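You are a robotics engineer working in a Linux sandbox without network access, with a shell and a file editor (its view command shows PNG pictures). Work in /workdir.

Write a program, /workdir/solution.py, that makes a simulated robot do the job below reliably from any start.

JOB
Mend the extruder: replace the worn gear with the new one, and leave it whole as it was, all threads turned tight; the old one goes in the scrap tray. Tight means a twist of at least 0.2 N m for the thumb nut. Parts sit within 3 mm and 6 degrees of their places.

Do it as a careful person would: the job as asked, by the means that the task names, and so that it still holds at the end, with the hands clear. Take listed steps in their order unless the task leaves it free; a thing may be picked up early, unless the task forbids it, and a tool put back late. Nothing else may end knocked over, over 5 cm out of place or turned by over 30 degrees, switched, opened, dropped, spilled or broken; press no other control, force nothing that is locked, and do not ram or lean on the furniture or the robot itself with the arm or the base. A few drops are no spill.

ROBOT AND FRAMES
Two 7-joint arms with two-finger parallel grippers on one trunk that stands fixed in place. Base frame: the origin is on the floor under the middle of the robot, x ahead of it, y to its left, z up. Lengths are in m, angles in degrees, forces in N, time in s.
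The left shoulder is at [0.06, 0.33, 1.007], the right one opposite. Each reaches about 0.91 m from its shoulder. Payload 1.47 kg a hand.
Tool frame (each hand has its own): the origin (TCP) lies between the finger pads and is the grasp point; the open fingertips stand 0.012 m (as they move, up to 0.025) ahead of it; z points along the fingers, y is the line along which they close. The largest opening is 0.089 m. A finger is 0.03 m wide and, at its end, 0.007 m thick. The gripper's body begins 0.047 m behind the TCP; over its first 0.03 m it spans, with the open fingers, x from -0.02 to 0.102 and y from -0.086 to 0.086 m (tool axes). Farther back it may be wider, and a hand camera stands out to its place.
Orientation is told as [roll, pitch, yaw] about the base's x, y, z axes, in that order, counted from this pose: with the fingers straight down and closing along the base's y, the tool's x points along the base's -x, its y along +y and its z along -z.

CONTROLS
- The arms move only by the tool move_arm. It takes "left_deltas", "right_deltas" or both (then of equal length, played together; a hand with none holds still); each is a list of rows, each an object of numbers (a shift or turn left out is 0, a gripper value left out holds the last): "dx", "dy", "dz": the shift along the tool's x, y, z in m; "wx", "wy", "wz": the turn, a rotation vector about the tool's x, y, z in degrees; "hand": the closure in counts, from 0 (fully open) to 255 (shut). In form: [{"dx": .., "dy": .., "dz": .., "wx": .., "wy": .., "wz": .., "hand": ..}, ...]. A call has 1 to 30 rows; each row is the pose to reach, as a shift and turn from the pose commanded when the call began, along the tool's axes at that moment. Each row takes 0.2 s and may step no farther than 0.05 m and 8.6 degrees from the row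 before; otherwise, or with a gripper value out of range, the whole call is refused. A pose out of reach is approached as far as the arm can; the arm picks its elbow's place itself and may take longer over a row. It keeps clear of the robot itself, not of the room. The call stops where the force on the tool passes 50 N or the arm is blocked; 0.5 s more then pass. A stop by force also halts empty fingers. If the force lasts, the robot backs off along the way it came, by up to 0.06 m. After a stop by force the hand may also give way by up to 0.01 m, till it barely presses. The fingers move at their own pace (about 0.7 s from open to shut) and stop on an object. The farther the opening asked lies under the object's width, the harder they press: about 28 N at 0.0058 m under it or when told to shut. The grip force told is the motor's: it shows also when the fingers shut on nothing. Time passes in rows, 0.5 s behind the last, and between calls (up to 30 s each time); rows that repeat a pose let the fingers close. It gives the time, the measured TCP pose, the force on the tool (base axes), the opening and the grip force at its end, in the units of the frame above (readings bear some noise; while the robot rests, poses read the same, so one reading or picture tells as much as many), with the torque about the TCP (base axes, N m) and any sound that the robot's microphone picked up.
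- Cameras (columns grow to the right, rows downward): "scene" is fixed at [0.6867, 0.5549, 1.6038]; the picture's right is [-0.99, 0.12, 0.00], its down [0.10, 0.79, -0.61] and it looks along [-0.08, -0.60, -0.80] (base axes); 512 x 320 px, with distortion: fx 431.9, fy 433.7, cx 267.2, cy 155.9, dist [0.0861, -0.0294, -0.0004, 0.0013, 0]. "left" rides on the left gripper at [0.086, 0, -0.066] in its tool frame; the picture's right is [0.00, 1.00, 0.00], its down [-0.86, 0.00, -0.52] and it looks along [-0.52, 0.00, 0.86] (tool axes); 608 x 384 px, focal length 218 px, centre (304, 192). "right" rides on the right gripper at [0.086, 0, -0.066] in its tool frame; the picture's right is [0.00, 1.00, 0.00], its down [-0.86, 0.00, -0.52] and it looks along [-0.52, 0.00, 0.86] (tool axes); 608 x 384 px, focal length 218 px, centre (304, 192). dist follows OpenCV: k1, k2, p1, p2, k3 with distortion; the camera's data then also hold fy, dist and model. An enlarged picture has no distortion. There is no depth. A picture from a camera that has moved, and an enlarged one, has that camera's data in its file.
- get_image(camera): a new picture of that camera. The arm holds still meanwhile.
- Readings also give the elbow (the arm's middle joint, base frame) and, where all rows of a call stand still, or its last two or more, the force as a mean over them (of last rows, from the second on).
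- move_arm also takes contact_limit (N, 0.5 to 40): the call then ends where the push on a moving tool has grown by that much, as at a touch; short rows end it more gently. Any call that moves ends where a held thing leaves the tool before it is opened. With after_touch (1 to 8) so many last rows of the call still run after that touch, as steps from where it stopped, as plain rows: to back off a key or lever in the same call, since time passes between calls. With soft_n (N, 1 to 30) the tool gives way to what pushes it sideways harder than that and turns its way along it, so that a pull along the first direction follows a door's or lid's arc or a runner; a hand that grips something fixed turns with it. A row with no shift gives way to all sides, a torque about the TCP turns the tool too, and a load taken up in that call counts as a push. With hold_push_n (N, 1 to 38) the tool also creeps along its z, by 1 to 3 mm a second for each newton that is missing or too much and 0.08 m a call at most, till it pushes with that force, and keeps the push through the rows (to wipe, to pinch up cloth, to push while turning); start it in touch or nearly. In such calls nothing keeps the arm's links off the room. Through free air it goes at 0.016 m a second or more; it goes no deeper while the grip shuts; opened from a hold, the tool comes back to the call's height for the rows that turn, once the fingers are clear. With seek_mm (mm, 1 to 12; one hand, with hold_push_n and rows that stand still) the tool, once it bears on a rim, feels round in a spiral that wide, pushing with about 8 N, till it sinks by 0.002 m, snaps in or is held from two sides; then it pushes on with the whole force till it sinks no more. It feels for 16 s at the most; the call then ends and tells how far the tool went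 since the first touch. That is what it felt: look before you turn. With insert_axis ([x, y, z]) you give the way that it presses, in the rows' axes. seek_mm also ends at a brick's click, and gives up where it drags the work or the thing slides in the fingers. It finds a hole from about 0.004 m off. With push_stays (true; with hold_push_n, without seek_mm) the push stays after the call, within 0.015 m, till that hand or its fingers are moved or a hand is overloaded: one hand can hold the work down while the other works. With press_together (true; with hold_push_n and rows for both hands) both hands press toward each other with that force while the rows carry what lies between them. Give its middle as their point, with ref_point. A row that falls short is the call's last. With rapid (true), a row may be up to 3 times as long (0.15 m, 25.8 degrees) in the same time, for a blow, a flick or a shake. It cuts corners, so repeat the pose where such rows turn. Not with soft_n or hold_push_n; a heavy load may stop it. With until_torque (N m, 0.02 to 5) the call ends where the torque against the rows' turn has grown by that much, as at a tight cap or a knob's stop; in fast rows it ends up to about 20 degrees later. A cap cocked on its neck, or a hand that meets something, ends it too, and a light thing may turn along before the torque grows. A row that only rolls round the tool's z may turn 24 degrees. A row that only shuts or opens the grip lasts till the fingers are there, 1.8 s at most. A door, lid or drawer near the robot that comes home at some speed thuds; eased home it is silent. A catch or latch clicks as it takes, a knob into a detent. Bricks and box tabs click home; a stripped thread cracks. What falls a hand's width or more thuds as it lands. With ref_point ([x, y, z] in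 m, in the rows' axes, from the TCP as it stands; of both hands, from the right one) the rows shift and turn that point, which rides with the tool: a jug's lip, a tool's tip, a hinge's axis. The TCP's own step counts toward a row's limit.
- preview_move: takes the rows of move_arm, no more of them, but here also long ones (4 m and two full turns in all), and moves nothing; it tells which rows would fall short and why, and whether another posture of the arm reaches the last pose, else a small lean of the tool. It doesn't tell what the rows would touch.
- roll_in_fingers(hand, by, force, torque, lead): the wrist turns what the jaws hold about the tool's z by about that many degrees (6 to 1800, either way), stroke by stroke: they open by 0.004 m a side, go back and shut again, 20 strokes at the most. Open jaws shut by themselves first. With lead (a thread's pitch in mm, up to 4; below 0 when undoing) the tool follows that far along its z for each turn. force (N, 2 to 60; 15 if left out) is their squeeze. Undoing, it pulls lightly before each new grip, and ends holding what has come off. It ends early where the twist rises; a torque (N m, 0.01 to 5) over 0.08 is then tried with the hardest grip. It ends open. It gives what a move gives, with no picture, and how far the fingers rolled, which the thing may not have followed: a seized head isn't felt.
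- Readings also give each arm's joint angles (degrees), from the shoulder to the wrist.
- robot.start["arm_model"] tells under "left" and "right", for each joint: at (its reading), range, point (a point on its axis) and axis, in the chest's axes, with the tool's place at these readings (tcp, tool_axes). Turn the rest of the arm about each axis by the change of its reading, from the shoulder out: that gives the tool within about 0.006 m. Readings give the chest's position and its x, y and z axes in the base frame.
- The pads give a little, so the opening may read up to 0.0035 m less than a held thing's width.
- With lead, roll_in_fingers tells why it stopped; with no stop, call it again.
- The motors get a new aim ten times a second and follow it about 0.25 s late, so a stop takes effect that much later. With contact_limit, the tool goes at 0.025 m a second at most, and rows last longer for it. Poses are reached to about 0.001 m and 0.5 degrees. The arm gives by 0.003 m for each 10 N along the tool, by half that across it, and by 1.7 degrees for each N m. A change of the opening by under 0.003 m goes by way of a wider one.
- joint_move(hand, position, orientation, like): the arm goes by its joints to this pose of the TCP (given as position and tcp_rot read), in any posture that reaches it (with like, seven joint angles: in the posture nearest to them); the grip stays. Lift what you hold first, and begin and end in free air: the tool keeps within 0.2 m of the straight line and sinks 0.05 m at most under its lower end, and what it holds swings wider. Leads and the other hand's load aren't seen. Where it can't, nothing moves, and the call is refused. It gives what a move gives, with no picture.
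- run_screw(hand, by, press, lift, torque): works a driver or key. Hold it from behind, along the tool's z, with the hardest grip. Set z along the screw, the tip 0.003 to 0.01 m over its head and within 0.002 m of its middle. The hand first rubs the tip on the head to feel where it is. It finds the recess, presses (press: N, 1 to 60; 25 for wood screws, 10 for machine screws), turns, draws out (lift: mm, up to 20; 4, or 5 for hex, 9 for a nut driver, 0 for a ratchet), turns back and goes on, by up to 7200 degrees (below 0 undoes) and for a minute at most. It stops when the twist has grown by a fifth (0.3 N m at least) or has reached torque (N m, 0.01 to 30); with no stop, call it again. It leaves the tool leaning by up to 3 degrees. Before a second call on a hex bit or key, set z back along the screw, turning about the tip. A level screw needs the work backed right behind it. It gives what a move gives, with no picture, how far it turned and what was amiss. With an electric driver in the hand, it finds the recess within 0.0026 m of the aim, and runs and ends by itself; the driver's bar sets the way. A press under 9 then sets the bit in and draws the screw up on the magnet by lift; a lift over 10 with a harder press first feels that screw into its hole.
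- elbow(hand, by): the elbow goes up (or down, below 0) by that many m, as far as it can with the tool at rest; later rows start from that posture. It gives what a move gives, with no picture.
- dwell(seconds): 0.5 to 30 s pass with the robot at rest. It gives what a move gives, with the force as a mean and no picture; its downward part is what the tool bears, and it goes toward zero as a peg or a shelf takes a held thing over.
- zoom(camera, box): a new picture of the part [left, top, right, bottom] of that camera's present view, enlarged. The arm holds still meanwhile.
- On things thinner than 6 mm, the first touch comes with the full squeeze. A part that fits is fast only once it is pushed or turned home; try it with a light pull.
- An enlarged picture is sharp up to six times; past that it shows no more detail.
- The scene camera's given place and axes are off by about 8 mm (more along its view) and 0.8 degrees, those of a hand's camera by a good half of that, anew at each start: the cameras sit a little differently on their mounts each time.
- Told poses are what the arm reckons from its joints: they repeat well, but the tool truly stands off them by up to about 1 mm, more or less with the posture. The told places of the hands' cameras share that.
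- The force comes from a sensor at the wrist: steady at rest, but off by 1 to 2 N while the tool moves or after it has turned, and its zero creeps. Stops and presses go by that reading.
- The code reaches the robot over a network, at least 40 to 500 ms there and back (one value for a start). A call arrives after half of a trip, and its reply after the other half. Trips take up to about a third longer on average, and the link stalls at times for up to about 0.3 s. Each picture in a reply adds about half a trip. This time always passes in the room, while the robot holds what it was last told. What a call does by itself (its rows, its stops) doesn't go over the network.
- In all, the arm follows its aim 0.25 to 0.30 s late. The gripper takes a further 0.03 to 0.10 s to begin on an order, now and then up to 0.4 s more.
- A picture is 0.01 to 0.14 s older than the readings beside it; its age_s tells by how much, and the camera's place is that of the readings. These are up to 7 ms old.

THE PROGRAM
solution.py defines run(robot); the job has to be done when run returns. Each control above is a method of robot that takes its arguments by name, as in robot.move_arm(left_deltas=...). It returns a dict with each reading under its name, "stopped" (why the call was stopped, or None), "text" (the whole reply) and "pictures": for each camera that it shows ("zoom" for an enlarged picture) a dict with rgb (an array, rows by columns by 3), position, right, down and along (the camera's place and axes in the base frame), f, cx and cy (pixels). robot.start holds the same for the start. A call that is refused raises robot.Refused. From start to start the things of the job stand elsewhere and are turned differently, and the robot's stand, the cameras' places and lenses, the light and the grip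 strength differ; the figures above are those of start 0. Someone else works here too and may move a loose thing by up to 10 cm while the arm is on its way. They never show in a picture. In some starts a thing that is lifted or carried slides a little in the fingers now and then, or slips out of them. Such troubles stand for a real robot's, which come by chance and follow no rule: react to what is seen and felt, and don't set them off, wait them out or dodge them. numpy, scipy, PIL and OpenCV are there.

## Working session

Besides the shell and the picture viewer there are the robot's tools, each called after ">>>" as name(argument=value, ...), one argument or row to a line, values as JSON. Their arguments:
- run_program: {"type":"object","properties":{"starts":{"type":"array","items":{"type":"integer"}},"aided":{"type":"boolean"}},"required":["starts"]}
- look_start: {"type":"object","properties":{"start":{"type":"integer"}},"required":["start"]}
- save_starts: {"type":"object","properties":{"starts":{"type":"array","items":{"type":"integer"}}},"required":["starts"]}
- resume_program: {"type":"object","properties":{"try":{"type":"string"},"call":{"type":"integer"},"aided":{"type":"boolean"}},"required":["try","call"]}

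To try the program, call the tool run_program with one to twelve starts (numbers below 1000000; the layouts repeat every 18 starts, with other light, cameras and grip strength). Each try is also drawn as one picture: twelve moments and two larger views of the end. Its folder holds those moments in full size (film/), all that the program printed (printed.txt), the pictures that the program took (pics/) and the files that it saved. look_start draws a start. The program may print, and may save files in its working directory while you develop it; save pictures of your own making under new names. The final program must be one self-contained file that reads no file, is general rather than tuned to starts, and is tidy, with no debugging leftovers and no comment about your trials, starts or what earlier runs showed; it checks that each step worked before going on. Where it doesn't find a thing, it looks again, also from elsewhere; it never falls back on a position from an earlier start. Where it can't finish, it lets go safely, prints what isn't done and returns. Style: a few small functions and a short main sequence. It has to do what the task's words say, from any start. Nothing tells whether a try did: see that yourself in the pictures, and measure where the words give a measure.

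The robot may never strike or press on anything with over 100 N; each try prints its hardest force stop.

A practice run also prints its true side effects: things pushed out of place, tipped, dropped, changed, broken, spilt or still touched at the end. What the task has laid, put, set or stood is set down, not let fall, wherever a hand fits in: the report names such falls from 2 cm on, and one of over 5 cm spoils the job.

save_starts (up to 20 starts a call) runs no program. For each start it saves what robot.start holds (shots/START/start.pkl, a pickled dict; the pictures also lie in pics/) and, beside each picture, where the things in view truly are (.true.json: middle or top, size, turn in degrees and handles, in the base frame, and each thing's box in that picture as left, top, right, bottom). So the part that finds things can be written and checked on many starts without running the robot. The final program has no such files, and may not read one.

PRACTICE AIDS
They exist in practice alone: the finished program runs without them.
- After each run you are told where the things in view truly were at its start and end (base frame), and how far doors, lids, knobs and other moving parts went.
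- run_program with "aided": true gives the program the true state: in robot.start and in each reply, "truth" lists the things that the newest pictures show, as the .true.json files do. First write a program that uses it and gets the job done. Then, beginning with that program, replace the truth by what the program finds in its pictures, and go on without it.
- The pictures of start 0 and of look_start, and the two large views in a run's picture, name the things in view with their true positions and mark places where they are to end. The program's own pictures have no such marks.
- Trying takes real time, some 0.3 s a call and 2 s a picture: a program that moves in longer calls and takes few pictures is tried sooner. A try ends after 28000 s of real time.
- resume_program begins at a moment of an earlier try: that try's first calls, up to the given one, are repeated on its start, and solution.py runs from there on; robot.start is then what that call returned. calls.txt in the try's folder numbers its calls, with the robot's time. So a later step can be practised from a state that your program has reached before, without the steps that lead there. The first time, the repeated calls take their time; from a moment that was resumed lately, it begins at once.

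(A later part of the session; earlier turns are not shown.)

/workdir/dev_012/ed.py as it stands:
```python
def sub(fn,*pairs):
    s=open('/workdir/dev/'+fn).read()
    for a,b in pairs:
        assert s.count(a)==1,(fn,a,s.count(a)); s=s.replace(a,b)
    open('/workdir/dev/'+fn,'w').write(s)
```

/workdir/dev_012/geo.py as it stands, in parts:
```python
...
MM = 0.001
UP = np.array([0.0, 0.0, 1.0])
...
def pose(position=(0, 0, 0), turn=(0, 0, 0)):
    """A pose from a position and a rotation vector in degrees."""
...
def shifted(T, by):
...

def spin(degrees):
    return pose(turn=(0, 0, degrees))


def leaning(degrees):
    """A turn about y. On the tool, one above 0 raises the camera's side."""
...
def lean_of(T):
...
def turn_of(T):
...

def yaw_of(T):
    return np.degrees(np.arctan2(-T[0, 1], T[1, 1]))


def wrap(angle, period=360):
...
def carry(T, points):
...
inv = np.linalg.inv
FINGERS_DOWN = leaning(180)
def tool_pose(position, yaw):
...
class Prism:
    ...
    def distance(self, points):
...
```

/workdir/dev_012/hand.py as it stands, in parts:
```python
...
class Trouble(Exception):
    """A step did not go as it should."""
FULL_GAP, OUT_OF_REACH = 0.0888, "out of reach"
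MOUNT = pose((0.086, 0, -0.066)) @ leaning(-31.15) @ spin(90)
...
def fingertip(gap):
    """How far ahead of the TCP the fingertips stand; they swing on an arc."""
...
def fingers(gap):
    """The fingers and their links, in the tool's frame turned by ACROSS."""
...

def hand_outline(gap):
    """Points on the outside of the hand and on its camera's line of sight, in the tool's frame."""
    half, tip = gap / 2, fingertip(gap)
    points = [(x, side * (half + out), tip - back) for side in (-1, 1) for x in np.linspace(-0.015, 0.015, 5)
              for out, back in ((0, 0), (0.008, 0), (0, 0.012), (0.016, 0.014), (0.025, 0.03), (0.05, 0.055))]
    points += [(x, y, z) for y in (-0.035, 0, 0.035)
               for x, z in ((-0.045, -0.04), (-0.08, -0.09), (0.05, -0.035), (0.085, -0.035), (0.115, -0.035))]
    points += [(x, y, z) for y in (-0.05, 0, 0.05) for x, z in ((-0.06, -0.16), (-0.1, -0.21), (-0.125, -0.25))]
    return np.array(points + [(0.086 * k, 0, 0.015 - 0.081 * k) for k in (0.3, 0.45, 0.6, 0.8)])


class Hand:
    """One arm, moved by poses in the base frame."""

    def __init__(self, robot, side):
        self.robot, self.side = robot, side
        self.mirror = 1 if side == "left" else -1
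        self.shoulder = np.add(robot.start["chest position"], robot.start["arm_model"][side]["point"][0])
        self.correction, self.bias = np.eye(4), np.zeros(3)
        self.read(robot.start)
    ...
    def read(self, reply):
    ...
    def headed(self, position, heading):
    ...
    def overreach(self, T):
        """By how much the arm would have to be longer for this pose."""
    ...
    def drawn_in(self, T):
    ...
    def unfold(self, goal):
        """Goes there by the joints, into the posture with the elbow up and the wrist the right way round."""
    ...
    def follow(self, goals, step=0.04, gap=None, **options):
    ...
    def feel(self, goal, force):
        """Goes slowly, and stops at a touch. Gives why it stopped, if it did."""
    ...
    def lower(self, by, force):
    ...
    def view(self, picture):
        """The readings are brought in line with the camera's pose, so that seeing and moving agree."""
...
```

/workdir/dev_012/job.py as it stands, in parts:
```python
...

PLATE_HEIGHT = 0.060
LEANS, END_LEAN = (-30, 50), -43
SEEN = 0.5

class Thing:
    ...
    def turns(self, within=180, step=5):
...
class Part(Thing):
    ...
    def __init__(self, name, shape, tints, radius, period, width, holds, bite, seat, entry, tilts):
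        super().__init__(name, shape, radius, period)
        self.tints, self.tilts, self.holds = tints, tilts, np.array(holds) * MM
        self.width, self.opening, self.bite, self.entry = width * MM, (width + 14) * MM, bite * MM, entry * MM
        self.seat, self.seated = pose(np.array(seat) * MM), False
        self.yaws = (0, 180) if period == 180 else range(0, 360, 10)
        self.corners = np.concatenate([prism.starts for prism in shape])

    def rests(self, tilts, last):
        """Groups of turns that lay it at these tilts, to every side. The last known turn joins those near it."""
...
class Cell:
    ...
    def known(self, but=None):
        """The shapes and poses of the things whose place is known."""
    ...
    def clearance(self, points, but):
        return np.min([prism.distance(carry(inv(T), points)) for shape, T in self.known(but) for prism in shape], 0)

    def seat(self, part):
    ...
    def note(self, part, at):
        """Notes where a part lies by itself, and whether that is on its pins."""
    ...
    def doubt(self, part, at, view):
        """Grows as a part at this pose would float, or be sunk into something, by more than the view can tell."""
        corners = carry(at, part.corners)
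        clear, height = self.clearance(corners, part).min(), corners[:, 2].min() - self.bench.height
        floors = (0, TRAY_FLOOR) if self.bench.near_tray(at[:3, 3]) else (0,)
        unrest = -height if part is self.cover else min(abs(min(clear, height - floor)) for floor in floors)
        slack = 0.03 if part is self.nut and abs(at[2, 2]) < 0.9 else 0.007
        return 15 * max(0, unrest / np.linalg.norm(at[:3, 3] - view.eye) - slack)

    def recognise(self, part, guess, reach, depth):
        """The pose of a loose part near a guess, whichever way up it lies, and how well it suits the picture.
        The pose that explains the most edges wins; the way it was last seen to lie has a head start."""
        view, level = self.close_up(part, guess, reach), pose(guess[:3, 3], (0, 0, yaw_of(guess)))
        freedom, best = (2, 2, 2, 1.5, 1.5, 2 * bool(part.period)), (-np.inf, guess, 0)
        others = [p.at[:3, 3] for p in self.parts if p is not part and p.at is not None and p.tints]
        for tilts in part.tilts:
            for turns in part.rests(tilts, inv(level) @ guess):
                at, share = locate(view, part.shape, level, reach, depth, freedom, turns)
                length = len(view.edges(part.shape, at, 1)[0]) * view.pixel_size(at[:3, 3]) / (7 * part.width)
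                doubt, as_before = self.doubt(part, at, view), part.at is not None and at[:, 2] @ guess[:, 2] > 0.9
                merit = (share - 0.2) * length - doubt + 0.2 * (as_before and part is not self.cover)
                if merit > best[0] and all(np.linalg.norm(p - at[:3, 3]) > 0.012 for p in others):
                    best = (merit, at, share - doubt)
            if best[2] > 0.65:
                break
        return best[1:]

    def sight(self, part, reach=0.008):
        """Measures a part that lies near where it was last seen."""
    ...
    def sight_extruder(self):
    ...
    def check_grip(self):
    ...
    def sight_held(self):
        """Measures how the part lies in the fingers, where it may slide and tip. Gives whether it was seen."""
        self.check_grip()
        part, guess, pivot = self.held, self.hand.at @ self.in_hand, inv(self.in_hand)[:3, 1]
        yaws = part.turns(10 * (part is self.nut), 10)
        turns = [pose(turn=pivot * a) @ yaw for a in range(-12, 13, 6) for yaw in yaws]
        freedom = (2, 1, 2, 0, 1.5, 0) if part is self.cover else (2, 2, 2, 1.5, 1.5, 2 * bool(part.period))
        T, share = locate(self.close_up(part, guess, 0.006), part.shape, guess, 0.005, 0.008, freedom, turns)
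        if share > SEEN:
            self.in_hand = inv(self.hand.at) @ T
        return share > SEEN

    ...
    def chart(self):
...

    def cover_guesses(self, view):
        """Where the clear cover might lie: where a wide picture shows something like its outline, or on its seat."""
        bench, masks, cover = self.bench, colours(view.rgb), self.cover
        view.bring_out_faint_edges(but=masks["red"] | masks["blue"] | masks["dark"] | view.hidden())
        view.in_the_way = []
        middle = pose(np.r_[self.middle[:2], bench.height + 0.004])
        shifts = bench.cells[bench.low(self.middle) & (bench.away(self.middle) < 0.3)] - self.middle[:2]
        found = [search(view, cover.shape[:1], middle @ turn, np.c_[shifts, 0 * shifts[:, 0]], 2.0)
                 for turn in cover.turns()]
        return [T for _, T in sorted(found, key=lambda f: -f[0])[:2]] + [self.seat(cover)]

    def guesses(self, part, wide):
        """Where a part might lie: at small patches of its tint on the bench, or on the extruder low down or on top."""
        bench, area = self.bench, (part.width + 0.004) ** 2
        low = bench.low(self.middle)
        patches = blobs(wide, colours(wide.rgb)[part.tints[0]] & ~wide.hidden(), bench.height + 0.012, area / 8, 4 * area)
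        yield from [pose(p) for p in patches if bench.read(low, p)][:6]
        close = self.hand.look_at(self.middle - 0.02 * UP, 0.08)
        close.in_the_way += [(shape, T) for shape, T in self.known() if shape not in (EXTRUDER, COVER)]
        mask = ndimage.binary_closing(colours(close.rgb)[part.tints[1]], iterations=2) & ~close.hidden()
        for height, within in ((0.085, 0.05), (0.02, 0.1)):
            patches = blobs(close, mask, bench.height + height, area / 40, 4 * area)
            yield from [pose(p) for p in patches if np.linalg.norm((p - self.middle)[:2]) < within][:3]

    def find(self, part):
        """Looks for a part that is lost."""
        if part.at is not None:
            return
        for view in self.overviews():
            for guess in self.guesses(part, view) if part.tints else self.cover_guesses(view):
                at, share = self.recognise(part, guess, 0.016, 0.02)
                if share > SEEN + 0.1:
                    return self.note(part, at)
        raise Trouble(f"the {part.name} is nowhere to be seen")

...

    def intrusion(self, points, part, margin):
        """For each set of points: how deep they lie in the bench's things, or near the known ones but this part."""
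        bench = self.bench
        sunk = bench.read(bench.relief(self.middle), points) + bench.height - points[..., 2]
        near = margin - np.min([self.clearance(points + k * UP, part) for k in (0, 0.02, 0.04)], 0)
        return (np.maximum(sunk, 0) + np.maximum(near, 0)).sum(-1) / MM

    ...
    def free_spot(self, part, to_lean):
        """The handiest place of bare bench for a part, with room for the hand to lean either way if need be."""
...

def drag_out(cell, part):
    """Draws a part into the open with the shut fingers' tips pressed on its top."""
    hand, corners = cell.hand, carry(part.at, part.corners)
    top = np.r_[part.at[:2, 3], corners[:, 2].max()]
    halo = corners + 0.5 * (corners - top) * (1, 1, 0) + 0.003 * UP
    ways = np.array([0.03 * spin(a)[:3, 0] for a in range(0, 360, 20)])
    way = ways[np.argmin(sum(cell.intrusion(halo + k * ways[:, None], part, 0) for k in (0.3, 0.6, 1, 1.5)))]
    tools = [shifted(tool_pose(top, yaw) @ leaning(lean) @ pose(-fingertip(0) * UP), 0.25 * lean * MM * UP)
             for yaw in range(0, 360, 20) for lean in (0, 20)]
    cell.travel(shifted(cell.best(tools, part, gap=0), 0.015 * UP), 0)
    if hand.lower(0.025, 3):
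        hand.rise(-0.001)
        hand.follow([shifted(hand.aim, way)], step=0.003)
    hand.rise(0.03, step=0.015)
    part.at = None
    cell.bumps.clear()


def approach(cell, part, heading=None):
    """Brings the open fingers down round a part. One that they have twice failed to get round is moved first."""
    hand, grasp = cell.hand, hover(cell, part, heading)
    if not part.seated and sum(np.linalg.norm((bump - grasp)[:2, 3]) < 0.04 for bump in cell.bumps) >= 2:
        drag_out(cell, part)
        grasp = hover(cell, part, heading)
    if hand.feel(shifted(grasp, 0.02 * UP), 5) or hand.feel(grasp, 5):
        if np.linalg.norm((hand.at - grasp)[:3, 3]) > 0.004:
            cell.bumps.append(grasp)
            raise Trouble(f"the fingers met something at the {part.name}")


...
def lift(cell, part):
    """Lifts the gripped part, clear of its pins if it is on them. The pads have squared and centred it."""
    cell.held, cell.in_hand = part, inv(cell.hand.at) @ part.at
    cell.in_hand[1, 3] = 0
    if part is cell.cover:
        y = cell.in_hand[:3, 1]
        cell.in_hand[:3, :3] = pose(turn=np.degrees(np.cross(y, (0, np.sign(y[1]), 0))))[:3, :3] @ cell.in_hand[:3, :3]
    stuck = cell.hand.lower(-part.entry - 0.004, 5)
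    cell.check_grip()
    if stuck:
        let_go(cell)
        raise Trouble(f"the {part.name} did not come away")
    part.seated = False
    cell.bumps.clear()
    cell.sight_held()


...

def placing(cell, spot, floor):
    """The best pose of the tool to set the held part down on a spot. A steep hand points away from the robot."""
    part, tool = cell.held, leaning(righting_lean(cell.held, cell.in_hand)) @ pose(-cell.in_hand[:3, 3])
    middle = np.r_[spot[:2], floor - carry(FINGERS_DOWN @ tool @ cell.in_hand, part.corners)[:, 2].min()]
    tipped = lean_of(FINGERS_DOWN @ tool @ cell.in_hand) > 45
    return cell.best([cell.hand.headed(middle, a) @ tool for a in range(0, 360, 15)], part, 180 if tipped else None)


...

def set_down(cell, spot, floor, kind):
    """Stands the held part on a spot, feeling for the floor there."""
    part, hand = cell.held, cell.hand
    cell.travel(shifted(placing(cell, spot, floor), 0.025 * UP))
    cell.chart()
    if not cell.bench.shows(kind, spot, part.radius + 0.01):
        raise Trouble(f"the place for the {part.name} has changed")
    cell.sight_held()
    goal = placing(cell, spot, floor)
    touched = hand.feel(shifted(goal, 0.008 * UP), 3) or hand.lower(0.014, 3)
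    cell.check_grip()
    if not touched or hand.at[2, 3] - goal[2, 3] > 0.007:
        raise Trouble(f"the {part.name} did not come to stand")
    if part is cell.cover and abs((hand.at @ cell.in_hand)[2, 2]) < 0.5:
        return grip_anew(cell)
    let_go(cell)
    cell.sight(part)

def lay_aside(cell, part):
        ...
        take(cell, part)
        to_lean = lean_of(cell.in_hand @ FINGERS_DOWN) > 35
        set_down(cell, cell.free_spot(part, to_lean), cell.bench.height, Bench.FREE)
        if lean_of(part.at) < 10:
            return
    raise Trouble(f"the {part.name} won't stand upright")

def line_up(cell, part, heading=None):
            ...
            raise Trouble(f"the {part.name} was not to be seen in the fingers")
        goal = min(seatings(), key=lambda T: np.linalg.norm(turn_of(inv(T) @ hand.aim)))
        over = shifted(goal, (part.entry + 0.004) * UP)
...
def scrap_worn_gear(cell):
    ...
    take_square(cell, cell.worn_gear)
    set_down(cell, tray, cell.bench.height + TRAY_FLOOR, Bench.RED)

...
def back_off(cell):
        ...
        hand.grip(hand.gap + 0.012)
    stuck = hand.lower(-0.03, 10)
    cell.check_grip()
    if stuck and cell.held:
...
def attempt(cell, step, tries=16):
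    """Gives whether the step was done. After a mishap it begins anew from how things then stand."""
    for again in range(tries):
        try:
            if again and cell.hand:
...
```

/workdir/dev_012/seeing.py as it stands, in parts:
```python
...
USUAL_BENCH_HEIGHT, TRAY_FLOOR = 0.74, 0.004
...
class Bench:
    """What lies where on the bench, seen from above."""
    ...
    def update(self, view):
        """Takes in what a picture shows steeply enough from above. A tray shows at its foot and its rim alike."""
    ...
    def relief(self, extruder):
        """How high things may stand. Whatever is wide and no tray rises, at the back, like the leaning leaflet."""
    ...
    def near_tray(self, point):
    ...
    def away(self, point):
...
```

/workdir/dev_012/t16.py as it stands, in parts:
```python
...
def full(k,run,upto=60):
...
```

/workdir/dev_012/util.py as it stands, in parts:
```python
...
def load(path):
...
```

```bash
cd /workdir/dev; python3 - <<'EOF'
from ed import sub
s=open('hand.py').read()
a=s.index('def hand_outline'); b=s.index('class Hand:')
s=s[:a]+'''def hand_outline(gap):
    """Points on slices through the hand and on its camera's line of sight, in the tool's frame."""
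    half, tip = gap / 2 / MM, fingertip(gap) / MM
    finger = [(-15, 15, half, half + thick, tip - back)
              for thick, back in ((7.5, 0), (13, 11), (13, 26), (17, 42), (32, 58))]
    body = [(-23, 23, 5, 50, -47), (-8, 8, 58, half + 48, -52), (-28, -28, 5, 50, -80), (-33, -33, 5, 50, -150)]
    camera = [(75, 102, 5, 15, -65), (110, 110, 5, 15, -85), (-56, -40, 5, 16, -83), (-56, -56, 5, 16, -118)]
    wrist = [(x, x, 5, 45, z) for x, z in ((-45, -180), (-85, -205), (-125, -235))]
    row = lambda a, b: np.linspace(a, b, int(np.ceil((b - a) / 9)) + 1)
    points = [(x, side * y, z) for x0, x1, y0, y1, z in finger + body + camera + wrist
              for x in row(x0, x1) for y in row(y0, y1) for side in (-1, 1)]
    return MM * np.array(points + [(86 * k, 0, 15 - 81 * k) for k in np.arange(0.3, 0.9, 0.07)])


'''+s[b:]
open('hand.py','w').write(s)

sub('geo.py',('''def spin(degrees):''','''def backed(T, by):
    """A tool's pose drawn back along its fingers."""
    return T @ pose((0, 0, -by))


def spin(degrees):'''),
('''def yaw_of(T):''','''def angle_between(A, B):
    return np.linalg.norm(turn_of(inv(A) @ B))


def yaw_of(T):'''))

sub('job.py',
('''PLATE_HEIGHT = 0.060
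LEANS, END_LEAN = (-30, 50), -43
''','''COVER_CORE = MM * np.array([(x, y, 0) for x in range(-30, 31, 5) for y in range(-22, 24, 5)])

PLATE_HEIGHT, TRAVEL_HEIGHT = 0.060, 0.15
LEANS, END_LEAN = (-35, 45), -52
'''),
('''        self.corners = np.concatenate([prism.starts for prism in shape])
''','''        self.corners = np.concatenate([prism.starts for prism in shape])
        self.turnings = 0
'''),
('''        return np.min([prism.distance(carry(inv(T), points)) for shape, T in self.known(but) for prism in shape], 0)
''','''        """How far points are from the known things but one, as far as that is little."""
        clear = np.full(points.shape[:-1], 0.02)
        for shape, T in self.known(but):
            local, corners = carry(inv(T), points), np.concatenate([prism.starts for prism in shape])
            near = ((local > corners.min(0) - 0.02) & (local < corners.max(0) + 0.02)).all(-1)
            clear[near] = np.min([clear[near]] + [prism.distance(local[near]) for prism in shape], 0)
        return clear
'''),
('''        corners = carry(at, part.corners)
        clear, height = self.clearance(corners, part).min(), corners[:, 2].min() - self.bench.height
        floors = (0, TRAY_FLOOR) if self.bench.near_tray(at[:3, 3]) else (0,)
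        unrest = -height if part is self.cover else min(abs(min(clear, height - floor)) for floor in floors)
        slack = 0.03 if part is self.nut and abs(at[2, 2]) < 0.9 else 0.007
        return 15 * max(0, unrest / np.linalg.norm(at[:3, 3] - view.eye) - slack)
''','''        corners, distance = carry(at, part.corners), np.linalg.norm(at[:3, 3] - view.eye)
        height = corners[:, 2].min() - self.bench.height
        if part is self.cover:
            pierced = np.sum(self.clearance(carry(at, COVER_CORE), part) < 0)
            return 0.05 * max(0, pierced - 2) + 15 * max(0, -height / distance - 0.015)
        floors = (0, TRAY_FLOOR) if self.bench.near_tray(at[:3, 3]) else (0,)
        unrest = min(abs(min(self.clearance(corners, part).min(), height - floor)) for floor in floors)
        slack = 0.03 if part is self.nut and abs(at[2, 2]) < 0.9 else 0.007
        return 15 * max(0, unrest / distance - slack)
'''),
('''            if best[2] > 0.65:
                break
        return best[1:]
''','''            if best[2] > (0.8 if part is self.cover else 0.65):
                break
        _, at, share = best
        sunk, ray = max(0, self.bench.height - carry(at, part.corners)[:, 2].min()), view.eye - at[:3, 3]
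        return shifted(at, ray * sunk / ray[2]), share
'''),
('''        yaws = part.turns(10 * (part is self.nut), 10)
''','''        if part is self.cover and abs((inv(self.in_hand) @ MOUNT)[2, 3]) < 0.04:
            return False
        yaws = part.turns(10 * (part is self.nut), 10)
'''),
('''Gives whether it was seen."""
        self.check_grip()''','''Gives whether it was seen;
        the cover can't be seen edge on."""
        self.check_grip()'''),
('''        shifts = bench.cells[bench.low(self.middle) & (bench.away(self.middle) < 0.3)] - self.middle[:2]''',
 '''        shifts = bench.cells[self.search_area() & (bench.away(self.middle) < 0.3)] - self.middle[:2]'''),
('''    def cover_guesses(self, view):''','''    def search_area(self):
        return self.bench.low(self.middle) & (self.bench.away(self.hand.shoulder) < 0.85)

    def cover_guesses(self, view):'''),
('''        bench, area = self.bench, (part.width + 0.004) ** 2
        low = bench.low(self.middle)
''','''        bench, area, low = self.bench, (part.width + 0.004) ** 2, self.search_area()
'''),
('''                if share > SEEN + 0.1:''','''                if share > SEEN + (0.1 if part.tints else 0.2):'''),
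)

s=open('job.py').read()
a=s.index('    def intrusion('); b=s.index('def drag_out(')
s=s[:a]+'''    def intrusion(self, points, part, margin, headroom=0.0):
        """For each set of points: how deep they lie in the bench's things, or near the known ones but this part."""
        bench = self.bench
        sunk = bench.read(bench.relief(self.middle), points) + bench.height + headroom - points[..., 2]
        return (np.maximum(sunk, 0) + np.maximum(margin - self.clearance(points, part), 0)).sum(-1) / MM

    def costs(self, tools, part, gap=None):
        """For each pose of the tool at a part: how far it is from being in reach, clear of things and untried.
        A steep hand has to point away from the robot, and not too near it."""
        hand, tools = self.hand, np.array(tools)
        outline = hand_outline(part.opening if gap is None else gap)
        leans = np.array([lean_of(T @ FINGERS_DOWN) for T in tools])
        steep, reach = leans > 36, np.linalg.norm((tools[:, :3, 3] - hand.shoulder)[:, :2], axis=1)
        cost = self.intrusion(np.array([carry(T, outline) for T in tools]), part, 0.005) + 0.3 * leans
        cost += [10 * hand.overreach(T) / MM for T in tools] + steep * np.maximum(0.44 - reach, 0) / MM
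        cost += 5 * np.maximum(np.abs([hand.heading(T) - 180 for T in tools]) - np.where(steep, 45, 155), 0)
        for bump in self.bumps:
            off = inv(bump) @ tools
            alike = 1.0 * (abs(off[:, 1, 1]) > 0.9) + (off[:, 2, 2] > 0.99) + (abs(off[:, 0, 3]) < 0.005)
            cost += 20 * alike * (np.linalg.norm(off[:, :3, 3], axis=1) < 0.05)
        return cost

    def best(self, tools, part, heading=None, flaws=0, gap=None):
        """The tool's pose of the least cost. A hand that is already there likes to stay turned as it is."""
        hand = self.hand
        heading, weight = (hand.heading(hand.aim), 0.01) if heading is None else (heading, 10)
        habit = [weight * abs(hand.heading(T) - heading)
                 - 20 * (np.linalg.norm((T - hand.aim)[:3, 3]) < 0.06 and angle_between(T, hand.aim) < 25) for T in tools]
        return tools[int(np.argmin(self.costs(tools, part, gap) + flaws + habit))]

    def raised(self, T, height=TRAVEL_HEIGHT):
        return self.hand.drawn_in(backed(T, min(0, self.bench.height + height - T[2, 3]) / T[2, 2]) if 0 else
                                  backed(T, max(0, self.bench.height + height - T[2, 3]) / -T[2, 2]))

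    def high_road(self, goal):
        hand = self.hand
        start = self.raised(hand.aim)
        return [start] + [hand.drawn_in(T) for T in hand.path(start, self.raised(goal), 0.04)]

    def low_road(self, goal):
        """A way that keeps the held part no higher than it has to be, so that it would not fall far."""
        hand, lifts = self.hand, np.arange(0, TRAVEL_HEIGHT, 0.006)
        path = [hand.aim] + hand.path(hand.aim, goal, 0.015)
        outline = np.r_[hand_outline(hand.gap), carry(self.in_hand, self.held.corners[::3])]
        points = np.array([carry(T, outline) - lifts[:, None, None] * T[:3, 2] for T in path])
        intrusion = self.intrusion(points, self.held, margin=0.012, headroom=0.022)
        blocked = intrusion > intrusion[:, -1:] + 1
        needed = ndimage.maximum_filter1d((blocked * (lifts + lifts[1])).max(1), 3)
        return [hand.drawn_in(backed(T, by)) for T, by in zip(path, needed)]

    def travel(self, goal, gap=None):
        """Over everything, and carefully down to the goal. An arm that has got tangled is unfolded anew."""
        hand, step = self.hand, 0.025 if self.held else 0.04
        way = self.low_road(goal) if self.held else self.high_road(goal)
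        cut_short = gap is not None and hand.follow(way[:1], step) or hand.follow(way, step, gap)
        if cut_short == OUT_OF_REACH or not cut_short and hand.wrist_flipped:
            hand.follow([self.raised(hand.aim, 0.22)], step)
            hand.unfold(self.raised(goal, 0.22))
            cut_short = hand.follow(way[-1:], step, gap)
        cut_short = cut_short or way[-1][2, 3] > goal[2, 3] + MM and hand.feel(goal, 8)
        self.check_grip()
        if cut_short:
            self.bumps.append(goal)
            raise Trouble(f"the hand did not get there ({cut_short})")

    def free_spots(self, part, count):
        """The handiest places of bare bench for a part, well apart from each other and from where the hand failed."""
        bench, spots = self.bench, []
        taken = [(p.at, p.radius) for p in self.parts if p is not part and p.at is not None]
        room = np.min([bench.room(), bench.away(self.middle) - 0.07]
                      + [bench.away(T[:3, 3]) - radius for T, radius in taken + [(T, 0) for T in self.bumps]], 0)
        cost, reach = bench.away(self.middle) + 5 * np.maximum(part.radius + 0.035 - room, 0), bench.away(self.hand.shoulder)
        usable = (room > part.radius + 0.01) & (reach > 0.3) & (reach < 0.67)
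        if not usable.any():
            raise Trouble(f"there is no room for the {part.name}")
        while usable.any() and len(spots) < count:
            spots.append(bench.cells[usable][cost[usable].argmin()])
            usable &= bench.away(spots[-1]) > 0.04
        return spots


# ---------------------------------------------------------------- handling parts

def righting_lean(part, in_hand):
    """The lean of the tool that brings a held part into the most upright of its rests that the hand can manage.
    A part tips the last few degrees by itself, but the cover has to be stood true on its end."""
    slant = np.degrees(np.arctan2(in_hand[0, 2], -in_hand[2, 2]))
    for tilt in (0, 90, -90, 180):
        lean = wrap(slant - tilt)
        if part.period == 180 and abs(tilt) == 90:
            if END_LEAN <= lean <= LEANS[1] + 5:
                return lean
        elif LEANS[0] - 20 <= lean <= LEANS[1] + 20:
            return np.clip(lean, *LEANS)
    return 0


def nestle(part, in_hand, leans):
    """Moves a part between the pads till the fingers stay off its floor at each of these leans."""
    for lean in 3 * leans:
        down = leaning(-lean)[:3, 2]
        lowest = (fingertip(part.width) - 0.0036) * down[2] + 0.0112 * abs(down[0]) + 0.0036
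        sunk, way = lowest + MM - (carry(in_hand, part.corners) @ down).max(), down * (2, 0, 1)
        in_hand = shifted(in_hand, max(sunk, 0) * way / (way @ down))
    return in_hand


def grasp_of(cell, part, heading=None):
    """The best pose of the tool to grip a part from above, in tight places with the fingers' edges or very tips.
    A part that has tipped over is gripped so that it can be set down a quarter turn nearer to upright, and that
    counts for more with each try. The more the hand slants to the cover, the nearer to its end it grips it."""
    at, tools, flaws = part.at, [], []
    lying = part is not cell.cover and 20 < lean_of(at) < 160
    yaw, yaws = (np.degrees(np.arctan2(at[1, 2], at[0, 2])), (0, 180)) if lying else (yaw_of(at), part.yaws)
    hold, pads = part.holds[int(lean_of(at) > 135)] * UP, (fingertip(part.width) - part.bite) * UP
    ways = [(0, 0, 0)] if part.seated else ([(lean, 0, 0) for lean in (0, -10, 10, -20, 20, 30, *LEANS)]
                                            + [(0, x, z) for x in (-9, 0, 9) for z in (0, 4)]
                                            + [(lean, 0.35 * lean, 0) for lean in (-20, 20)])
    for lean, x, z in ways:
        for turn in yaws:
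            in_hand = inv(tool_pose(at[:3, 3], yaw + turn) @ leaning(lean)) @ at
            later = righting_lean(part, in_hand)
            if part is cell.cover:
                hold = (-0.035 * in_hand[2, 0] * abs(in_hand[2, 0]), 0, 0)
            in_hand = shifted(in_hand, pads + MM * np.array([x, 0, z]) - carry(in_hand, hold))
            in_hand = nestle(part, in_hand, (lean, later))
            tools.append(at @ inv(in_hand))
            flaws.append(0.7 * (1 + part.turnings) * lean_of(FINGERS_DOWN @ leaning(later) @ in_hand)
                         + 4 * carry(in_hand, hold)[2] / MM + 1.5 * abs(x))
    return cell.best(tools, part, heading, flaws)


def hover(cell, part, heading=None):
    """Brings the open fingers over a part, turned as they are to grip it, and measures it from there."""
    cell.find(part)
    grasp = grasp_of(cell, part, heading)
    for _ in range(3):
        cell.travel(cell.hand.drawn_in(backed(grasp, 0.04)), part.opening)
        if part.seated:
            cell.sight_extruder()
        cell.sight(part, 0.003 if part.seated else 0.008)
        grasp = grasp_of(cell, part)
        if angle_between(grasp, cell.hand.aim) < 25:
            return grasp
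    raise Trouble(f"the {part.name} looks different each time")


'''+s[b:]
s=s.replace('''        return self.hand.drawn_in(backed(T, min(0, self.bench.height + height - T[2, 3]) / T[2, 2]) if 0 else
                                  backed(T, max(0, self.bench.height + height - T[2, 3]) / -T[2, 2]))''',
'''        return self.hand.drawn_in(backed(T, max(0, self.bench.height + height - T[2, 3]) / -T[2, 2]))''')
open('job.py','w').write(s)

sub('job.py',
('''    if hand.feel(shifted(grasp, 0.02 * UP), 5) or hand.feel(grasp, 5):
        if np.linalg.norm((hand.at - grasp)[:3, 3]) > 0.004:''','''    if hand.feel(backed(grasp, 0.025), 5) or hand.feel(grasp, 5):
        if np.linalg.norm((hand.at - grasp)[:3, 3]) > (0.004 if part.seated else 0.006):'''),
('''    stuck = cell.hand.lower(-part.entry - 0.004, 5)
''','''    stuck = cell.hand.feel(backed(cell.hand.aim, part.entry + 0.004), 5)
'''),
('''    part.seated = False
    cell.bumps.clear()
''','''    part.seated = False
'''),
('''def placing(cell, spot, floor):
    """The best pose of the tool to set the held part down on a spot. A steep hand points away from the robot."""
    part, tool = cell.held, leaning(righting_lean(cell.held, cell.in_hand)) @ pose(-cell.in_hand[:3, 3])
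    middle = np.r_[spot[:2], floor - carry(FINGERS_DOWN @ tool @ cell.in_hand, part.corners)[:, 2].min()]
    tipped = lean_of(FINGERS_DOWN @ tool @ cell.in_hand) > 45
    return cell.best([cell.hand.headed(middle, a) @ tool for a in range(0, 360, 15)], part, 180 if tipped else None)
''','''def placing(cell, spots, floor):
    """The best pose of the tool to set the held part down on one of the spots.
    A part that is not upright then is laid so that the hand can lean over it for the next quarter turn."""
    part, tool = cell.held, leaning(righting_lean(cell.held, cell.in_hand)) @ pose(-cell.in_hand[:3, 3])
    rest = FINGERS_DOWN @ tool @ cell.in_hand
    height, flaws = floor - carry(rest, part.corners)[:, 2].min(), 0
    places = [cell.hand.headed(np.r_[spot[:2], height], a) for spot in spots for a in range(0, 360, 15)]
    if lean_of(rest) > 45:
        onward = spin(180 * (rest[0, 2] < -0.5)) @ leaning(LEANS[1])
        flaws = cell.costs([backed(T @ onward, 0.025) for T in places], part) + 0.03 * np.arange(len(places))
    return cell.best([T @ tool for T in places], part, flaws=flaws)
'''),
('''def set_down(cell, spot, floor, kind):
    """Stands the held part on a spot, feeling for the floor there."""
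    part, hand = cell.held, cell.hand
    cell.travel(shifted(placing(cell, spot, floor), 0.025 * UP))
    cell.chart()
''','''def set_down(cell, spots, floor, kind):
    """Stands the held part on one of the spots, feeling for the floor there."""
    part, hand = cell.held, cell.hand
    goal = placing(cell, spots, floor)
    spot = (goal @ cell.in_hand)[:3, 3]
    cell.travel(shifted(goal, 0.025 * UP))
    cell.chart()
'''),
('''    goal = placing(cell, spot, floor)
    touched''','''    goal = placing(cell, [spot], floor)
    touched'''),
('''> 0.007:
        raise Trouble(f"the {part.name} did not come to stand")''','''> 0.007:
        cell.bumps.append(goal)
        raise Trouble(f"the {part.name} did not come to stand")'''),
('''        to_lean = lean_of(cell.in_hand @ FINGERS_DOWN) > 35
        set_down(cell, cell.free_spot(part, to_lean), cell.bench.height, Bench.FREE)
        if lean_of(part.at) < 10:
            return
''','''        tipped = lean_of(cell.in_hand @ FINGERS_DOWN) > 35
        part.turnings += tipped
        set_down(cell, cell.free_spots(part, 25 if tipped else 1), cell.bench.height, Bench.FREE)
        if lean_of(part.at) < 10:
            part.turnings = 0
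            return
'''),
('''key=lambda T: np.linalg.norm(turn_of(inv(T) @ hand.aim)))''','''key=lambda T: angle_between(T, hand.aim))'''),
('''    set_down(cell, tray, cell.bench''','''    set_down(cell, [tray], cell.bench'''),
('''    for again in range(tries):
''','''    cell.bumps.clear()
    for again in range(tries):
'''),
('''    stuck = hand.lower(-0.03, 10)
''','''    stuck = hand.feel(backed(hand.aim, 0.03), 10)
'''),
)
EOF
cat t16.py t15.py | head -40; python3 t11.py
```

```text
from t15 import *
def full(k,run,upto=60):
    cell=mk(k)
    for p in sorted(glob.glob(f'/workdir/runs/{run}/pics/*_{cell.hand.side}.png'))[1:upto]:
        v=View(load(p)); v.in_the_way=[(fingers(.08),v.camera@inv(MOUNT)@ACROSS)]+cell.known()
        if v.eye[2]>1.0 and v.eye[2]<1.1: cell.bench.update(v); print(p[-14:],end=' ')
    return cell
if __name__=='__main__':
  ims=[]
  for k,run in ((0,'011_start18'),(5,'011_start23'),(12,'011_start30')):
    cell=full(k,run); b=cell.bench
    im=np.array([(60,60,60),(110,150,110),(60,80,220),(220,60,60)],np.uint8)[b.kind]
    r=b.relief(cell.middle); ims.append(np.vstack([im[::-1,::-1],cv2.applyColorMap(np.clip(r*1500,0,255).astype(np.uint8),cv2.COLORMAP_JET)[::-1,::-1,::-1]]))
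  save('/tmp/a.png',ims,3)
from f import *
class R:
    Refused=RuntimeError
    def __init__(s,st): s.start=st
    def joint_move(s,hand,position,orientation,like):
        r=dict(s.start); r[hand+'_position']=position; r[hand+'_tcp_rot']=orientation; return r
def mk(k):
    st=pickle.load(open(f'/workdir/shots/{k}/start.pkl','rb'))
    cell=Cell(R(st)); choose_hand(cell); T={}
    for p in glob.glob(f'/workdir/shots/{k}/pics/*.true.json'):
        tr=json.load(open(p)); tr=tr if isinstance(tr,list) else tr.get('things',tr)
        T.update({t['name']:t for t in tr})
    ex=T['gear cover']; c=np.array(ex['centre']); cell.place_extruder(pose((c[0],c[1],0.8),(0,0,ex['yaw'])))
    return cell
0 left [ 1.6 -4.5] | lean 0 h47 [ 0.  -0.  21.1] c8 0.1s | lean 0 h69 [ 0.   0.  19.5] c0 0.1s | lean 0 h49 [ 0.  -0.  26.2] c8 0.1s | lean 0 h46 [ 0.  -0.  26.2] c0 0.7s 
1 left [ 1.6 12.2] | lean 0 h44 [ 0.  -0.  21.1] c8 0.1s | lean 0 h76 [-0.  -0.  19.5] c0 0.1s | lean 0 h56 [ 0.  -0.  26.2] c8 0.1s | lean 10 h36 [ 0.9 -0.  26.1] c3 0.5s 
2 left [  3.4 -13.7] | lean 0 h50 [-0.   0.  21.1] c8 0.1s | lean 0 h71 [ 0.   0.  19.5] c0 0.1s | lean 0 h51 [ 0.   0.  26.2] c8 0.1s | lean 10 h40 [ 0.9  0.  26.1] c3 0.5s 
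3 left [ -6.4 -14.5] | lean 0 h41 [ 0.  -0.  21.1] c8 0.1s | lean 0 h73 [-0.  -0.  19.5] c0 0.1s | lean 0 h53 [-0.   0.  26.2] c8 0.1s | lean 10 h30 [ 0.9  0.  26.1] c3 0.5s 
4 left [-9.7 10.8] | lean 0 h50 [-0.   0.  21.1] c8 0.1s | lean 0 h71 [ 0.   0.  19.5] c0 0.1s | lean 0 h51 [ 0.   0.  26.2] c8 0.1s | lean 0 h36 [-0.  -0.  26.2] c0 0.5s 
5 right [-2.9 -0.3] | lean 0 h50 [-0.   0.  21.1] c11 0.1s | lean 0 h199 [ 0.   0.  19.5] c0 0.1s | lean 0 h179 [ 0.   0.  26.2] c8 0.1s | lean 10 h317 [ 0.9  0.  26.1] c3 0.5s 
6 right [-6.5  7.6] | lean 0 h47 [-0.   0.  21.1] c11 0.1s | lean 0 h196 [ 0.   0.  19.5] c0 0.1s | lean 0 h176 [ 0.   0.  26.2] c8 0.1s | lean 10 h322 [ 0.9  0.  26.1] c3 0.5s 
7 left [ 5.2 -3.7] | lean 0 h41 [ 0.   0.  21.1] c9 0.1s | lean 0 h125 [ 0.   0.  19.5] c0 0.1s | lean 0 h105 [ 0.   0.  26.2] c8 0.1s | lean 0 h39 [ 0.  -0.  26.2] c0 0.6s 
8 right [-6.2 -5.6] | lean 0 h45 [-0.   0.  21.1] c11 0.1s | lean 0 h194 [ 0.   0.  19.5] c0 0.1s | lean 0 h174 [ 0.   0.  26.2] c8 0.1s | lean 10 h320 [ 0.9  0.  26.1] c3 0.5s 
9 right [-0.2 10.1] | lean 0 h42 [-0.   0.  21.1] c11 0.1s | lean 0 h191 [ 0.   0.  19.5] c0 0.1s | lean 0 h171 [-0.   0.  26.2] c8 0.1s | lean 0 h324 [-0.  -0.  26.2] c0 0.4s 
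10 left [ 20.2 -13. ] | lean 0 h41 [ 0.   0.  21.1] c9 0.1s | lean 0 h125 [ 0.   0.  19.5] c0 0.1s | lean 0 h105 [ 0.   0.  26.2] c8 0.1s | lean 0 h38 [ 0.  -0.  26.2] c0 0.5s 
11 left [15.7 16.8] | lean 0 h44 [ 0.  -0.  21.1] c8 0.1s | lean 0 h76 [-0.  -0.  19.5] c0 0.1s | lean 0 h56 [ 0.  -0.  26.2] c8 0.1s | lean 10 h42 [ 0.9  0.  26.1] c4 0.4s 
12 right [ 3.3 22.7] | lean 0 h50 [ 0.   0.  21.1] c9 0.1s | lean 0 h231 [ 0.   0.  19.5] c0 0.1s | lean 0 h211 [ 0.   0.  26.2] c8 0.1s | lean 0 h318 [ 0.  -0.  26.2] c0 0.4s 
13 left [3.9 7.3] | lean 0 h49 [ 0.   0.  21.1] c8 0.1s | lean 0 h81 [ 0.   0.  19.5] c0 0.1s | lean 0 h61 [ 0.  -0.  26.2] c8 0.1s | lean 0 h38 [ 0.   0.  26.2] c0 0.4s 
14 right [-10.7  14. ] | lean 0 h49 [-0.  -0.  21.1] c11 0.1s | lean 0 h198 [ 0.   0.  19.5] c0 0.1s | lean 0 h178 [ 0.   0.  26.2] c8 0.1s | lean 30 h105 [-2.5  0.  25.5] c9 0.3s 
15 left [ 1.4 11. ] | lean 0 h41 [ 0.  -0.  21.1] c8 0.1s | lean 0 h73 [-0.  -0.  19.5] c0 0.1s | lean 0 h53 [-0.   0.  26.2] c8 0.1s | lean 10 h177 [-0.9  0.  26.1] c3 0.3s 
16 left [ 2.8 12.3] | lean 0 h49 [ 0.   0.  21.1] c8 0.1s | lean 0 h81 [ 0.   0.  19.5] c0 0.1s | lean 0 h61 [ 0.  -0.  26.2] c8 0.1s | lean 0 h37 [ 0.  -0.  26.2] c0 0.3s 
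17 left [-9.7  7.7] | lean 0 h44 [ 0.  -0.  21.1] c8 0.1s | lean 0 h76 [-0.  -0.  19.5] c0 0.1s | lean 0 h56 [ 0.  -0.  26.2] c8 0.1s | lean 0 h37 [ 0.   0.  26.2] c0 0.3s 
```

```bash
cd /workdir/dev; cat > t19.py <<'EOF'
from t16 import *
for k,run in ((1,'011_start19'),(5,'011_start23'),(2,'011_start20')):
    cell=full(k,run); print()
    T={}
    for p in glob.glob(f'/workdir/shots/{k}/pics/*.true.json'):
        tr=json.load(open(p)); tr=tr if isinstance(tr,list) else tr.get('things',tr)
        T.update({t['name']:t for t in tr})
    p=cell.new_gear; cell.note(p,pose(T['new gear']['centre']))
    ob=cell.best
    def best(tools,part,heading=None,flaws=0,gap=None):
        c=cell.costs(tools,part); 
        for w in range(0,len(tools),36):
            i=w+np.argmin((c+flaws)[w:w+36]); print(f'{lean_of(tools[i]@FINGERS_DOWN):.0f}:h{cell.hand.heading(tools[i]):.0f} c{c[i]:.1f} f{flaws[i]:.1f}',end=' | ')
        return ob(tools,part,heading,flaws,gap)
    cell.best=best
    G=grasp_of(cell,p); print('\n->',lean_of(G@FINGERS_DOWN))
EOF
python3 t19.py
```

```text
s/007_left.png s/009_left.png s/012_left.png s/136_left.png 
0:h25 c144.7 f84.8 | 10:h66 c3.0 f84.8 | 10:h175 c3.0 f84.8 | 20:h76 c6.0 f84.8 | 20:h175 c6.0 f84.8 | 30:h125 c9.0 f84.8 | 35:h295 c10.5 f84.8 | 45:h145 c13.5 f84.8 | 0:h26 c63.6 f98.3 | 0:h26 c64.7 f114.3 | 0:h25 c144.7 f84.8 | 0:h25 c145.8 f100.8 | 0:h175 c55.0 f98.3 | 0:h175 c56.1 f114.3 | 20:h77 c6.0 f95.3 | 20:h145 c6.0 f95.3 | 
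-> 9.999999999999975
/007_right.png /009_right.png /012_right.png /141_right.png /234_right.png /268_right.png 
0:h327 c105.0 f84.8 | 10:h327 c3.0 f84.8 | 10:h117 c3.0 f84.8 | 20:h327 c6.0 f84.8 | 20:h117 c6.0 f84.8 | 30:h136 c10.6 f84.8 | 35:h316 c13.0 f84.8 | 45:h146 c21.7 f84.8 | 0:h27 c25.0 f98.3 | 0:h27 c26.4 f114.3 | 0:h327 c105.0 f84.8 | 0:h327 c106.3 f100.8 | 0:h177 c15.2 f98.3 | 0:h177 c16.5 f114.3 | 20:h78 c7.9 f95.3 | 20:h248 c7.9 f95.3 | 
-> 9.999999999999975
s/007_left.png s/009_left.png s/012_left.png s/134_left.png 
0:h30 c337.2 f84.8 | 10:h30 c3.0 f84.8 | 10:h180 c3.0 f84.8 | 20:h31 c6.0 f84.8 | 20:h180 c6.0 f84.8 | 30:h110 c9.0 f84.8 | 35:h31 c10.5 f84.8 | 45:h170 c13.5 f84.8 | 0:h330 c259.2 f98.3 | 0:h330 c260.3 f114.3 | 0:h30 c337.2 f84.8 | 0:h30 c338.3 f100.8 | 0:h180 c247.2 f98.3 | 0:h180 c248.3 f114.3 | 20:h31 c6.0 f95.3 | 20:h180 c6.0 f95.3 | 
-> 9.999999999999975
```

```bash
cd /workdir/dev; cat > t17.py <<'EOF'
from t16 import *
import time
sl=lambda T:np.degrees(np.arctan2(T[2,0],-T[2,2]))
for k,run in ((0,'011_start18'),(5,'011_start23'),(12,'011_start30')):
    cell=full(k,run); print(); h=cell.hand; h.gap=.03
    for p,tilt,z in ((cell.cover,180,.004),(cell.nut,180,.007),(cell.new_gear,180,.01)):
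      p.at=pose(np.r_[cell.free_spots(p,1)[0],.74+z],(0,0,20))@leaning(tilt)
      for i in range(4):
        t0=time.time()
        G=grasp_of(cell,p,None); cell.held=p; cell.in_hand=inv(G)@p.at; h.at=h.aim=G; h.gap=p.width
        tipped=lean_of(cell.in_hand@FINGERS_DOWN)>35; p.turnings+=tipped
        P=placing(cell,cell.free_spots(p,25 if tipped else 1),.74); at=P@cell.in_hand
        h.aim=backed(G,.02); t1=time.time(); way=cell.low_road(shifted(P,.025*UP)); t2=time.time()
        print(k,p.name,f'grasp lean {sl(G):.0f} h{h.heading(G):.0f} c{cell.costs([G],p)[0]:.0f} in_hand {cell.in_hand[:3,3]*1000} -> r{np.linalg.norm(at[:2,3]-h.shoulder[:2]):.2f} lean {sl(P):.0f} h{h.heading(P):.0f} c{cell.costs([P],p)[0]:.0f} over {h.overreach(P)*1000:.0f} tilt {lean_of(at):.0f} at{at[:3,3]*1000} cpu {t1-t0:.1f} {t2-t1:.1f}',[int((T@cell.in_hand)[2,3]*1000) for T in way[::3]])
        cell.held=None; h.at=h.aim=P
        t=lean_of(at)
        if t<22: break
        if p is cell.cover and 60<t<120:
            p.at=at; continue
        if 60<t<120: at=pose(at[:3,3],np.cross(UP,at[:3,2])/np.linalg.norm(np.cross(UP,at[:3,2]))*((95 if p is cell.new_gear else 90)-t))@pose(turn=turn_of(at))
        p.at=at
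      p.at=None
    # nominal carries
    for p in (cell.nut,cell.cover,cell.worn_gear): p.seated=True; p.at=cell.seat(p)
    for p in (cell.nut,cell.cover,cell.worn_gear):
        G=grasp_of(cell,p,45 if p is cell.nut else None); cell.held=p; cell.in_hand=inv(G)@p.at; h.at=h.aim=backed(G,p.entry+.004+.006*(p is cell.nut)); h.gap=p.width; p.seated=False
        spots=cell.free_spots(p,1) if p is not cell.worn_gear else [cell.bench.cells[cell.bench.kind==3].mean(0)]
        P=placing(cell,spots,.74+.004*(p is cell.worn_gear)); way=cell.low_road(shifted(P,.025*UP))
        print(p.name,'h%.0f->%.0f'%(h.heading(G),h.heading(P)),[(int(np.linalg.norm(((T@cell.in_hand)[:3,3]-cell.middle)[:2])*1000),int(carry(T@cell.in_hand,p.corners)[:,2].min()*1000)) for T in way])
        cell.held=None; p.at=P@cell.in_hand
EOF
python3 t17.py
```

```text
s/007_left.png s/009_left.png s/012_left.png s/134_left.png s/222_left.png 
0 cover grasp lean -0 h50 c0 in_hand [ 0.   0.  19.5] -> r0.55 lean -0 h150 c0 over 0 tilt 180 at[532.  56. 744.] cpu 0.3 0.1 [770, 771, 772, 767, 768]
0 cover grasp lean 45 h148 c14 in_hand [ 4.7  0.  35.7] -> r0.51 lean -45 h151 c14 over 0 tilt 90 at[508.  88. 774.] cpu 0.3 0.1 [770, 777, 786, 797, 803]
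0 cover grasp lean -35 h329 c11 in_hand [13.5  0.  38.7] -> r0.49 lean 45 h212 c13 over 0 tilt 10 at[504.  128.  749.8] cpu 0.2 0.1 [800, 800, 797, 794, 792, 790, 789, 783, 778]
0 thumb nut grasp lean 45 h224 c13 in_hand [-6.7 -0.  22.5] -> r0.55 lean -35 h209 c11 over 0 tilt 100 at[568. 108. 754.] cpu 0.7 0.1 [769, 772, 776, 782, 798]
0 thumb nut grasp lean -35 h31 c11 in_hand [-5.1 -0.  22.6] -> r0.46 lean 45 h149 c13 over 0 tilt 10 at[464.  120.  748.1] cpu 0.3 0.1 [775, 779, 778, 778, 778, 772, 773, 774, 772]
0 new gear grasp lean -35 h146 c11 in_hand [ 1.5  0.  26. ] -> r0.55 lean 45 h226 c22 over 0 tilt 100 at[576.  132.  750.5] cpu 0.7 0.1 [800, 792, 775, 776, 777, 779, 776, 775]
0 new gear grasp lean -35 h224 c10 in_hand [-2.8  0.  24.8] -> r0.46 lean 45 h211 c13 over 0 tilt 15 at[464.  120.  752.2] cpu 0.3 0.1 [776, 776, 777, 780, 779]
thumb nut h47->45 [(29, 857), (19, 851), (13, 850), (17, 849), (26, 848), (37, 848), (48, 847), (60, 840), (72, 833), (83, 791), (95, 778), (107, 771), (119, 765)]
cover h69->75 [(0, 852), (12, 851), (25, 851), (38, 851), (50, 845), (63, 838), (76, 814), (88, 808), (101, 790), (114, 783), (127, 777), (139, 771), (152, 765)]
worn gear h49->45 [(0, 851), (12, 847), (25, 842), (38, 837), (51, 826), (64, 809), (76, 799), (89, 788), (102, 789), (115, 784), (128, 779), (141, 769)]
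/007_right.png /009_right.png /012_right.png /141_right.png /234_right.png /268_right.png 
5 cover grasp lean 45 h161 c13 in_hand [ 4.7  0.  35.7] -> r0.51 lean -45 h209 c14 over 0 tilt 90 at[488. -56. 774.] cpu 0.3 0.1 [770, 780, 786, 793, 795, 799]
5 cover grasp lean -35 h31 c11 in_hand [13.5  0.  38.7] -> r0.49 lean 45 h148 c13 over 0 tilt 10 at[424.   -4.  749.8] cpu 0.2 0.1 [800, 801, 797, 794, 792, 790, 789, 783, 778, 774]
5 thumb nut grasp lean 45 h165 c13 in_hand [-6.7  0.  22.5] -> r0.54 lean -35 h209 c11 over 0 tilt 100 at[520. -48. 754.] cpu 0.7 0.1 [769, 771, 774, 777, 782, 781]
5 thumb nut grasp lean -35 h31 c11 in_hand [-5.1 -0.  22.6] -> r0.45 lean 45 h149 c14 over 0 tilt 10 at[436.  -80.  748.1] cpu 0.3 0.1 [775, 779, 778, 778, 778, 772, 773, 774, 771]
5 new gear grasp lean 45 h148 c13 in_hand [-3.5  0.  24.7] -> r0.54 lean -35 h209 c11 over 0 tilt 100 at[524.  -48.  750.5] cpu 0.8 0.1 [772, 778, 779, 775, 778, 776, 775]
5 new gear grasp lean -35 h31 c10 in_hand [-2.7  0.  24.8] -> r0.45 lean 45 h149 c14 over 0 tilt 15 at[440.  -80.  752.2] cpu 0.3 0.1 [776, 776, 776, 777, 777, 778, 780, 776, 779]
thumb nut h50->45 [(29, 857), (19, 851), (13, 850), (16, 849), (25, 848), (36, 848), (48, 847), (60, 840), (72, 833), (83, 791), (95, 778), (107, 771), (120, 765)]
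cover h199->195 [(0, 852), (13, 851), (26, 851), (39, 851), (52, 845), (66, 838), (79, 814), (92, 796), (105, 790), (119, 783), (132, 777), (145, 771), (158, 765)]
worn gear h179->180 [(0, 851), (13, 847), (26, 842), (39, 837), (52, 826), (65, 815), (78, 799), (92, 788), (105, 789), (118, 784), (131, 779), (144, 769)]
/007_right.png /009_right.png /012_right.png /134_right.png /170_right.png /249_right.png /252_right.png 
12 cover grasp lean -0 h163 c0 in_hand [ 0.   0.  19.5] -> r0.49 lean -0 h165 c0 over 0 tilt 180 at[324.  88. 744.] cpu 0.3 0.1 [770, 771, 772, 767, 768]
12 cover grasp lean 45 h164 c13 in_hand [ 4.7 -0.  35.7] -> r0.49 lean -45 h166 c14 over 0 tilt 90 at[324.  88. 774.] cpu 0.3 0.1 [770, 782, 792, 797, 803]
12 cover grasp lean 45 h165 c13 in_hand [-12.4   0.   31.9] -> r0.52 lean -35 h166 c11 over 0 tilt 10 at[316.  128.  749.8] cpu 0.2 0.1 [800, 794, 791, 784]
12 thumb nut grasp lean -35 h163 c10 in_hand [ 4.1  0.  23.5] -> r0.51 lean 45 h133 c21 over 0 tilt 100 at[376.  68. 754.] cpu 0.8 0.1 [817, 803, 777, 782, 779]
12 thumb nut grasp lean -35 h136 c11 in_hand [-5.1  0.  22.6] -> r0.45 lean 45 h149 c14 over 0 tilt 10 at[396.  -28.  748.1] cpu 0.3 0.1 [790, 796, 778, 774]
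12 new gear grasp lean -35 h54 c11 in_hand [ 1.5  0.  26. ] -> r0.51 lean 45 h43 c472 over 0 tilt 100 at[380.   68.  750.5] cpu 0.8 0.2 [776, 838, 860, 818, 780, 775]
12 new gear grasp lean -35 h46 c11 in_hand [-2.7  0.  24.8] -> r0.45 lean 45 h149 c14 over 0 tilt 15 at[396.  -24.  752.2] cpu 0.3 0.1 [776, 776, 776, 777, 778, 779, 776, 779]
thumb nut h50->45 [(29, 857), (16, 851), (5, 850), (9, 849), (21, 848), (33, 854), (46, 853), (58, 846), (71, 839), (83, 833), (96, 778), (109, 771), (121, 765)]
cover h51->45 [(0, 852), (13, 852), (27, 852), (40, 846), (54, 840), (68, 835), (81, 817), (95, 799), (109, 793), (122, 788), (136, 782), (150, 776), (163, 770), (177, 765)]
worn gear h31->30 [(0, 851), (13, 847), (26, 842), (39, 837), (53, 826), (66, 809), (79, 799), (92, 788), (106, 789), (119, 784), (132, 779), (146, 769)]
```

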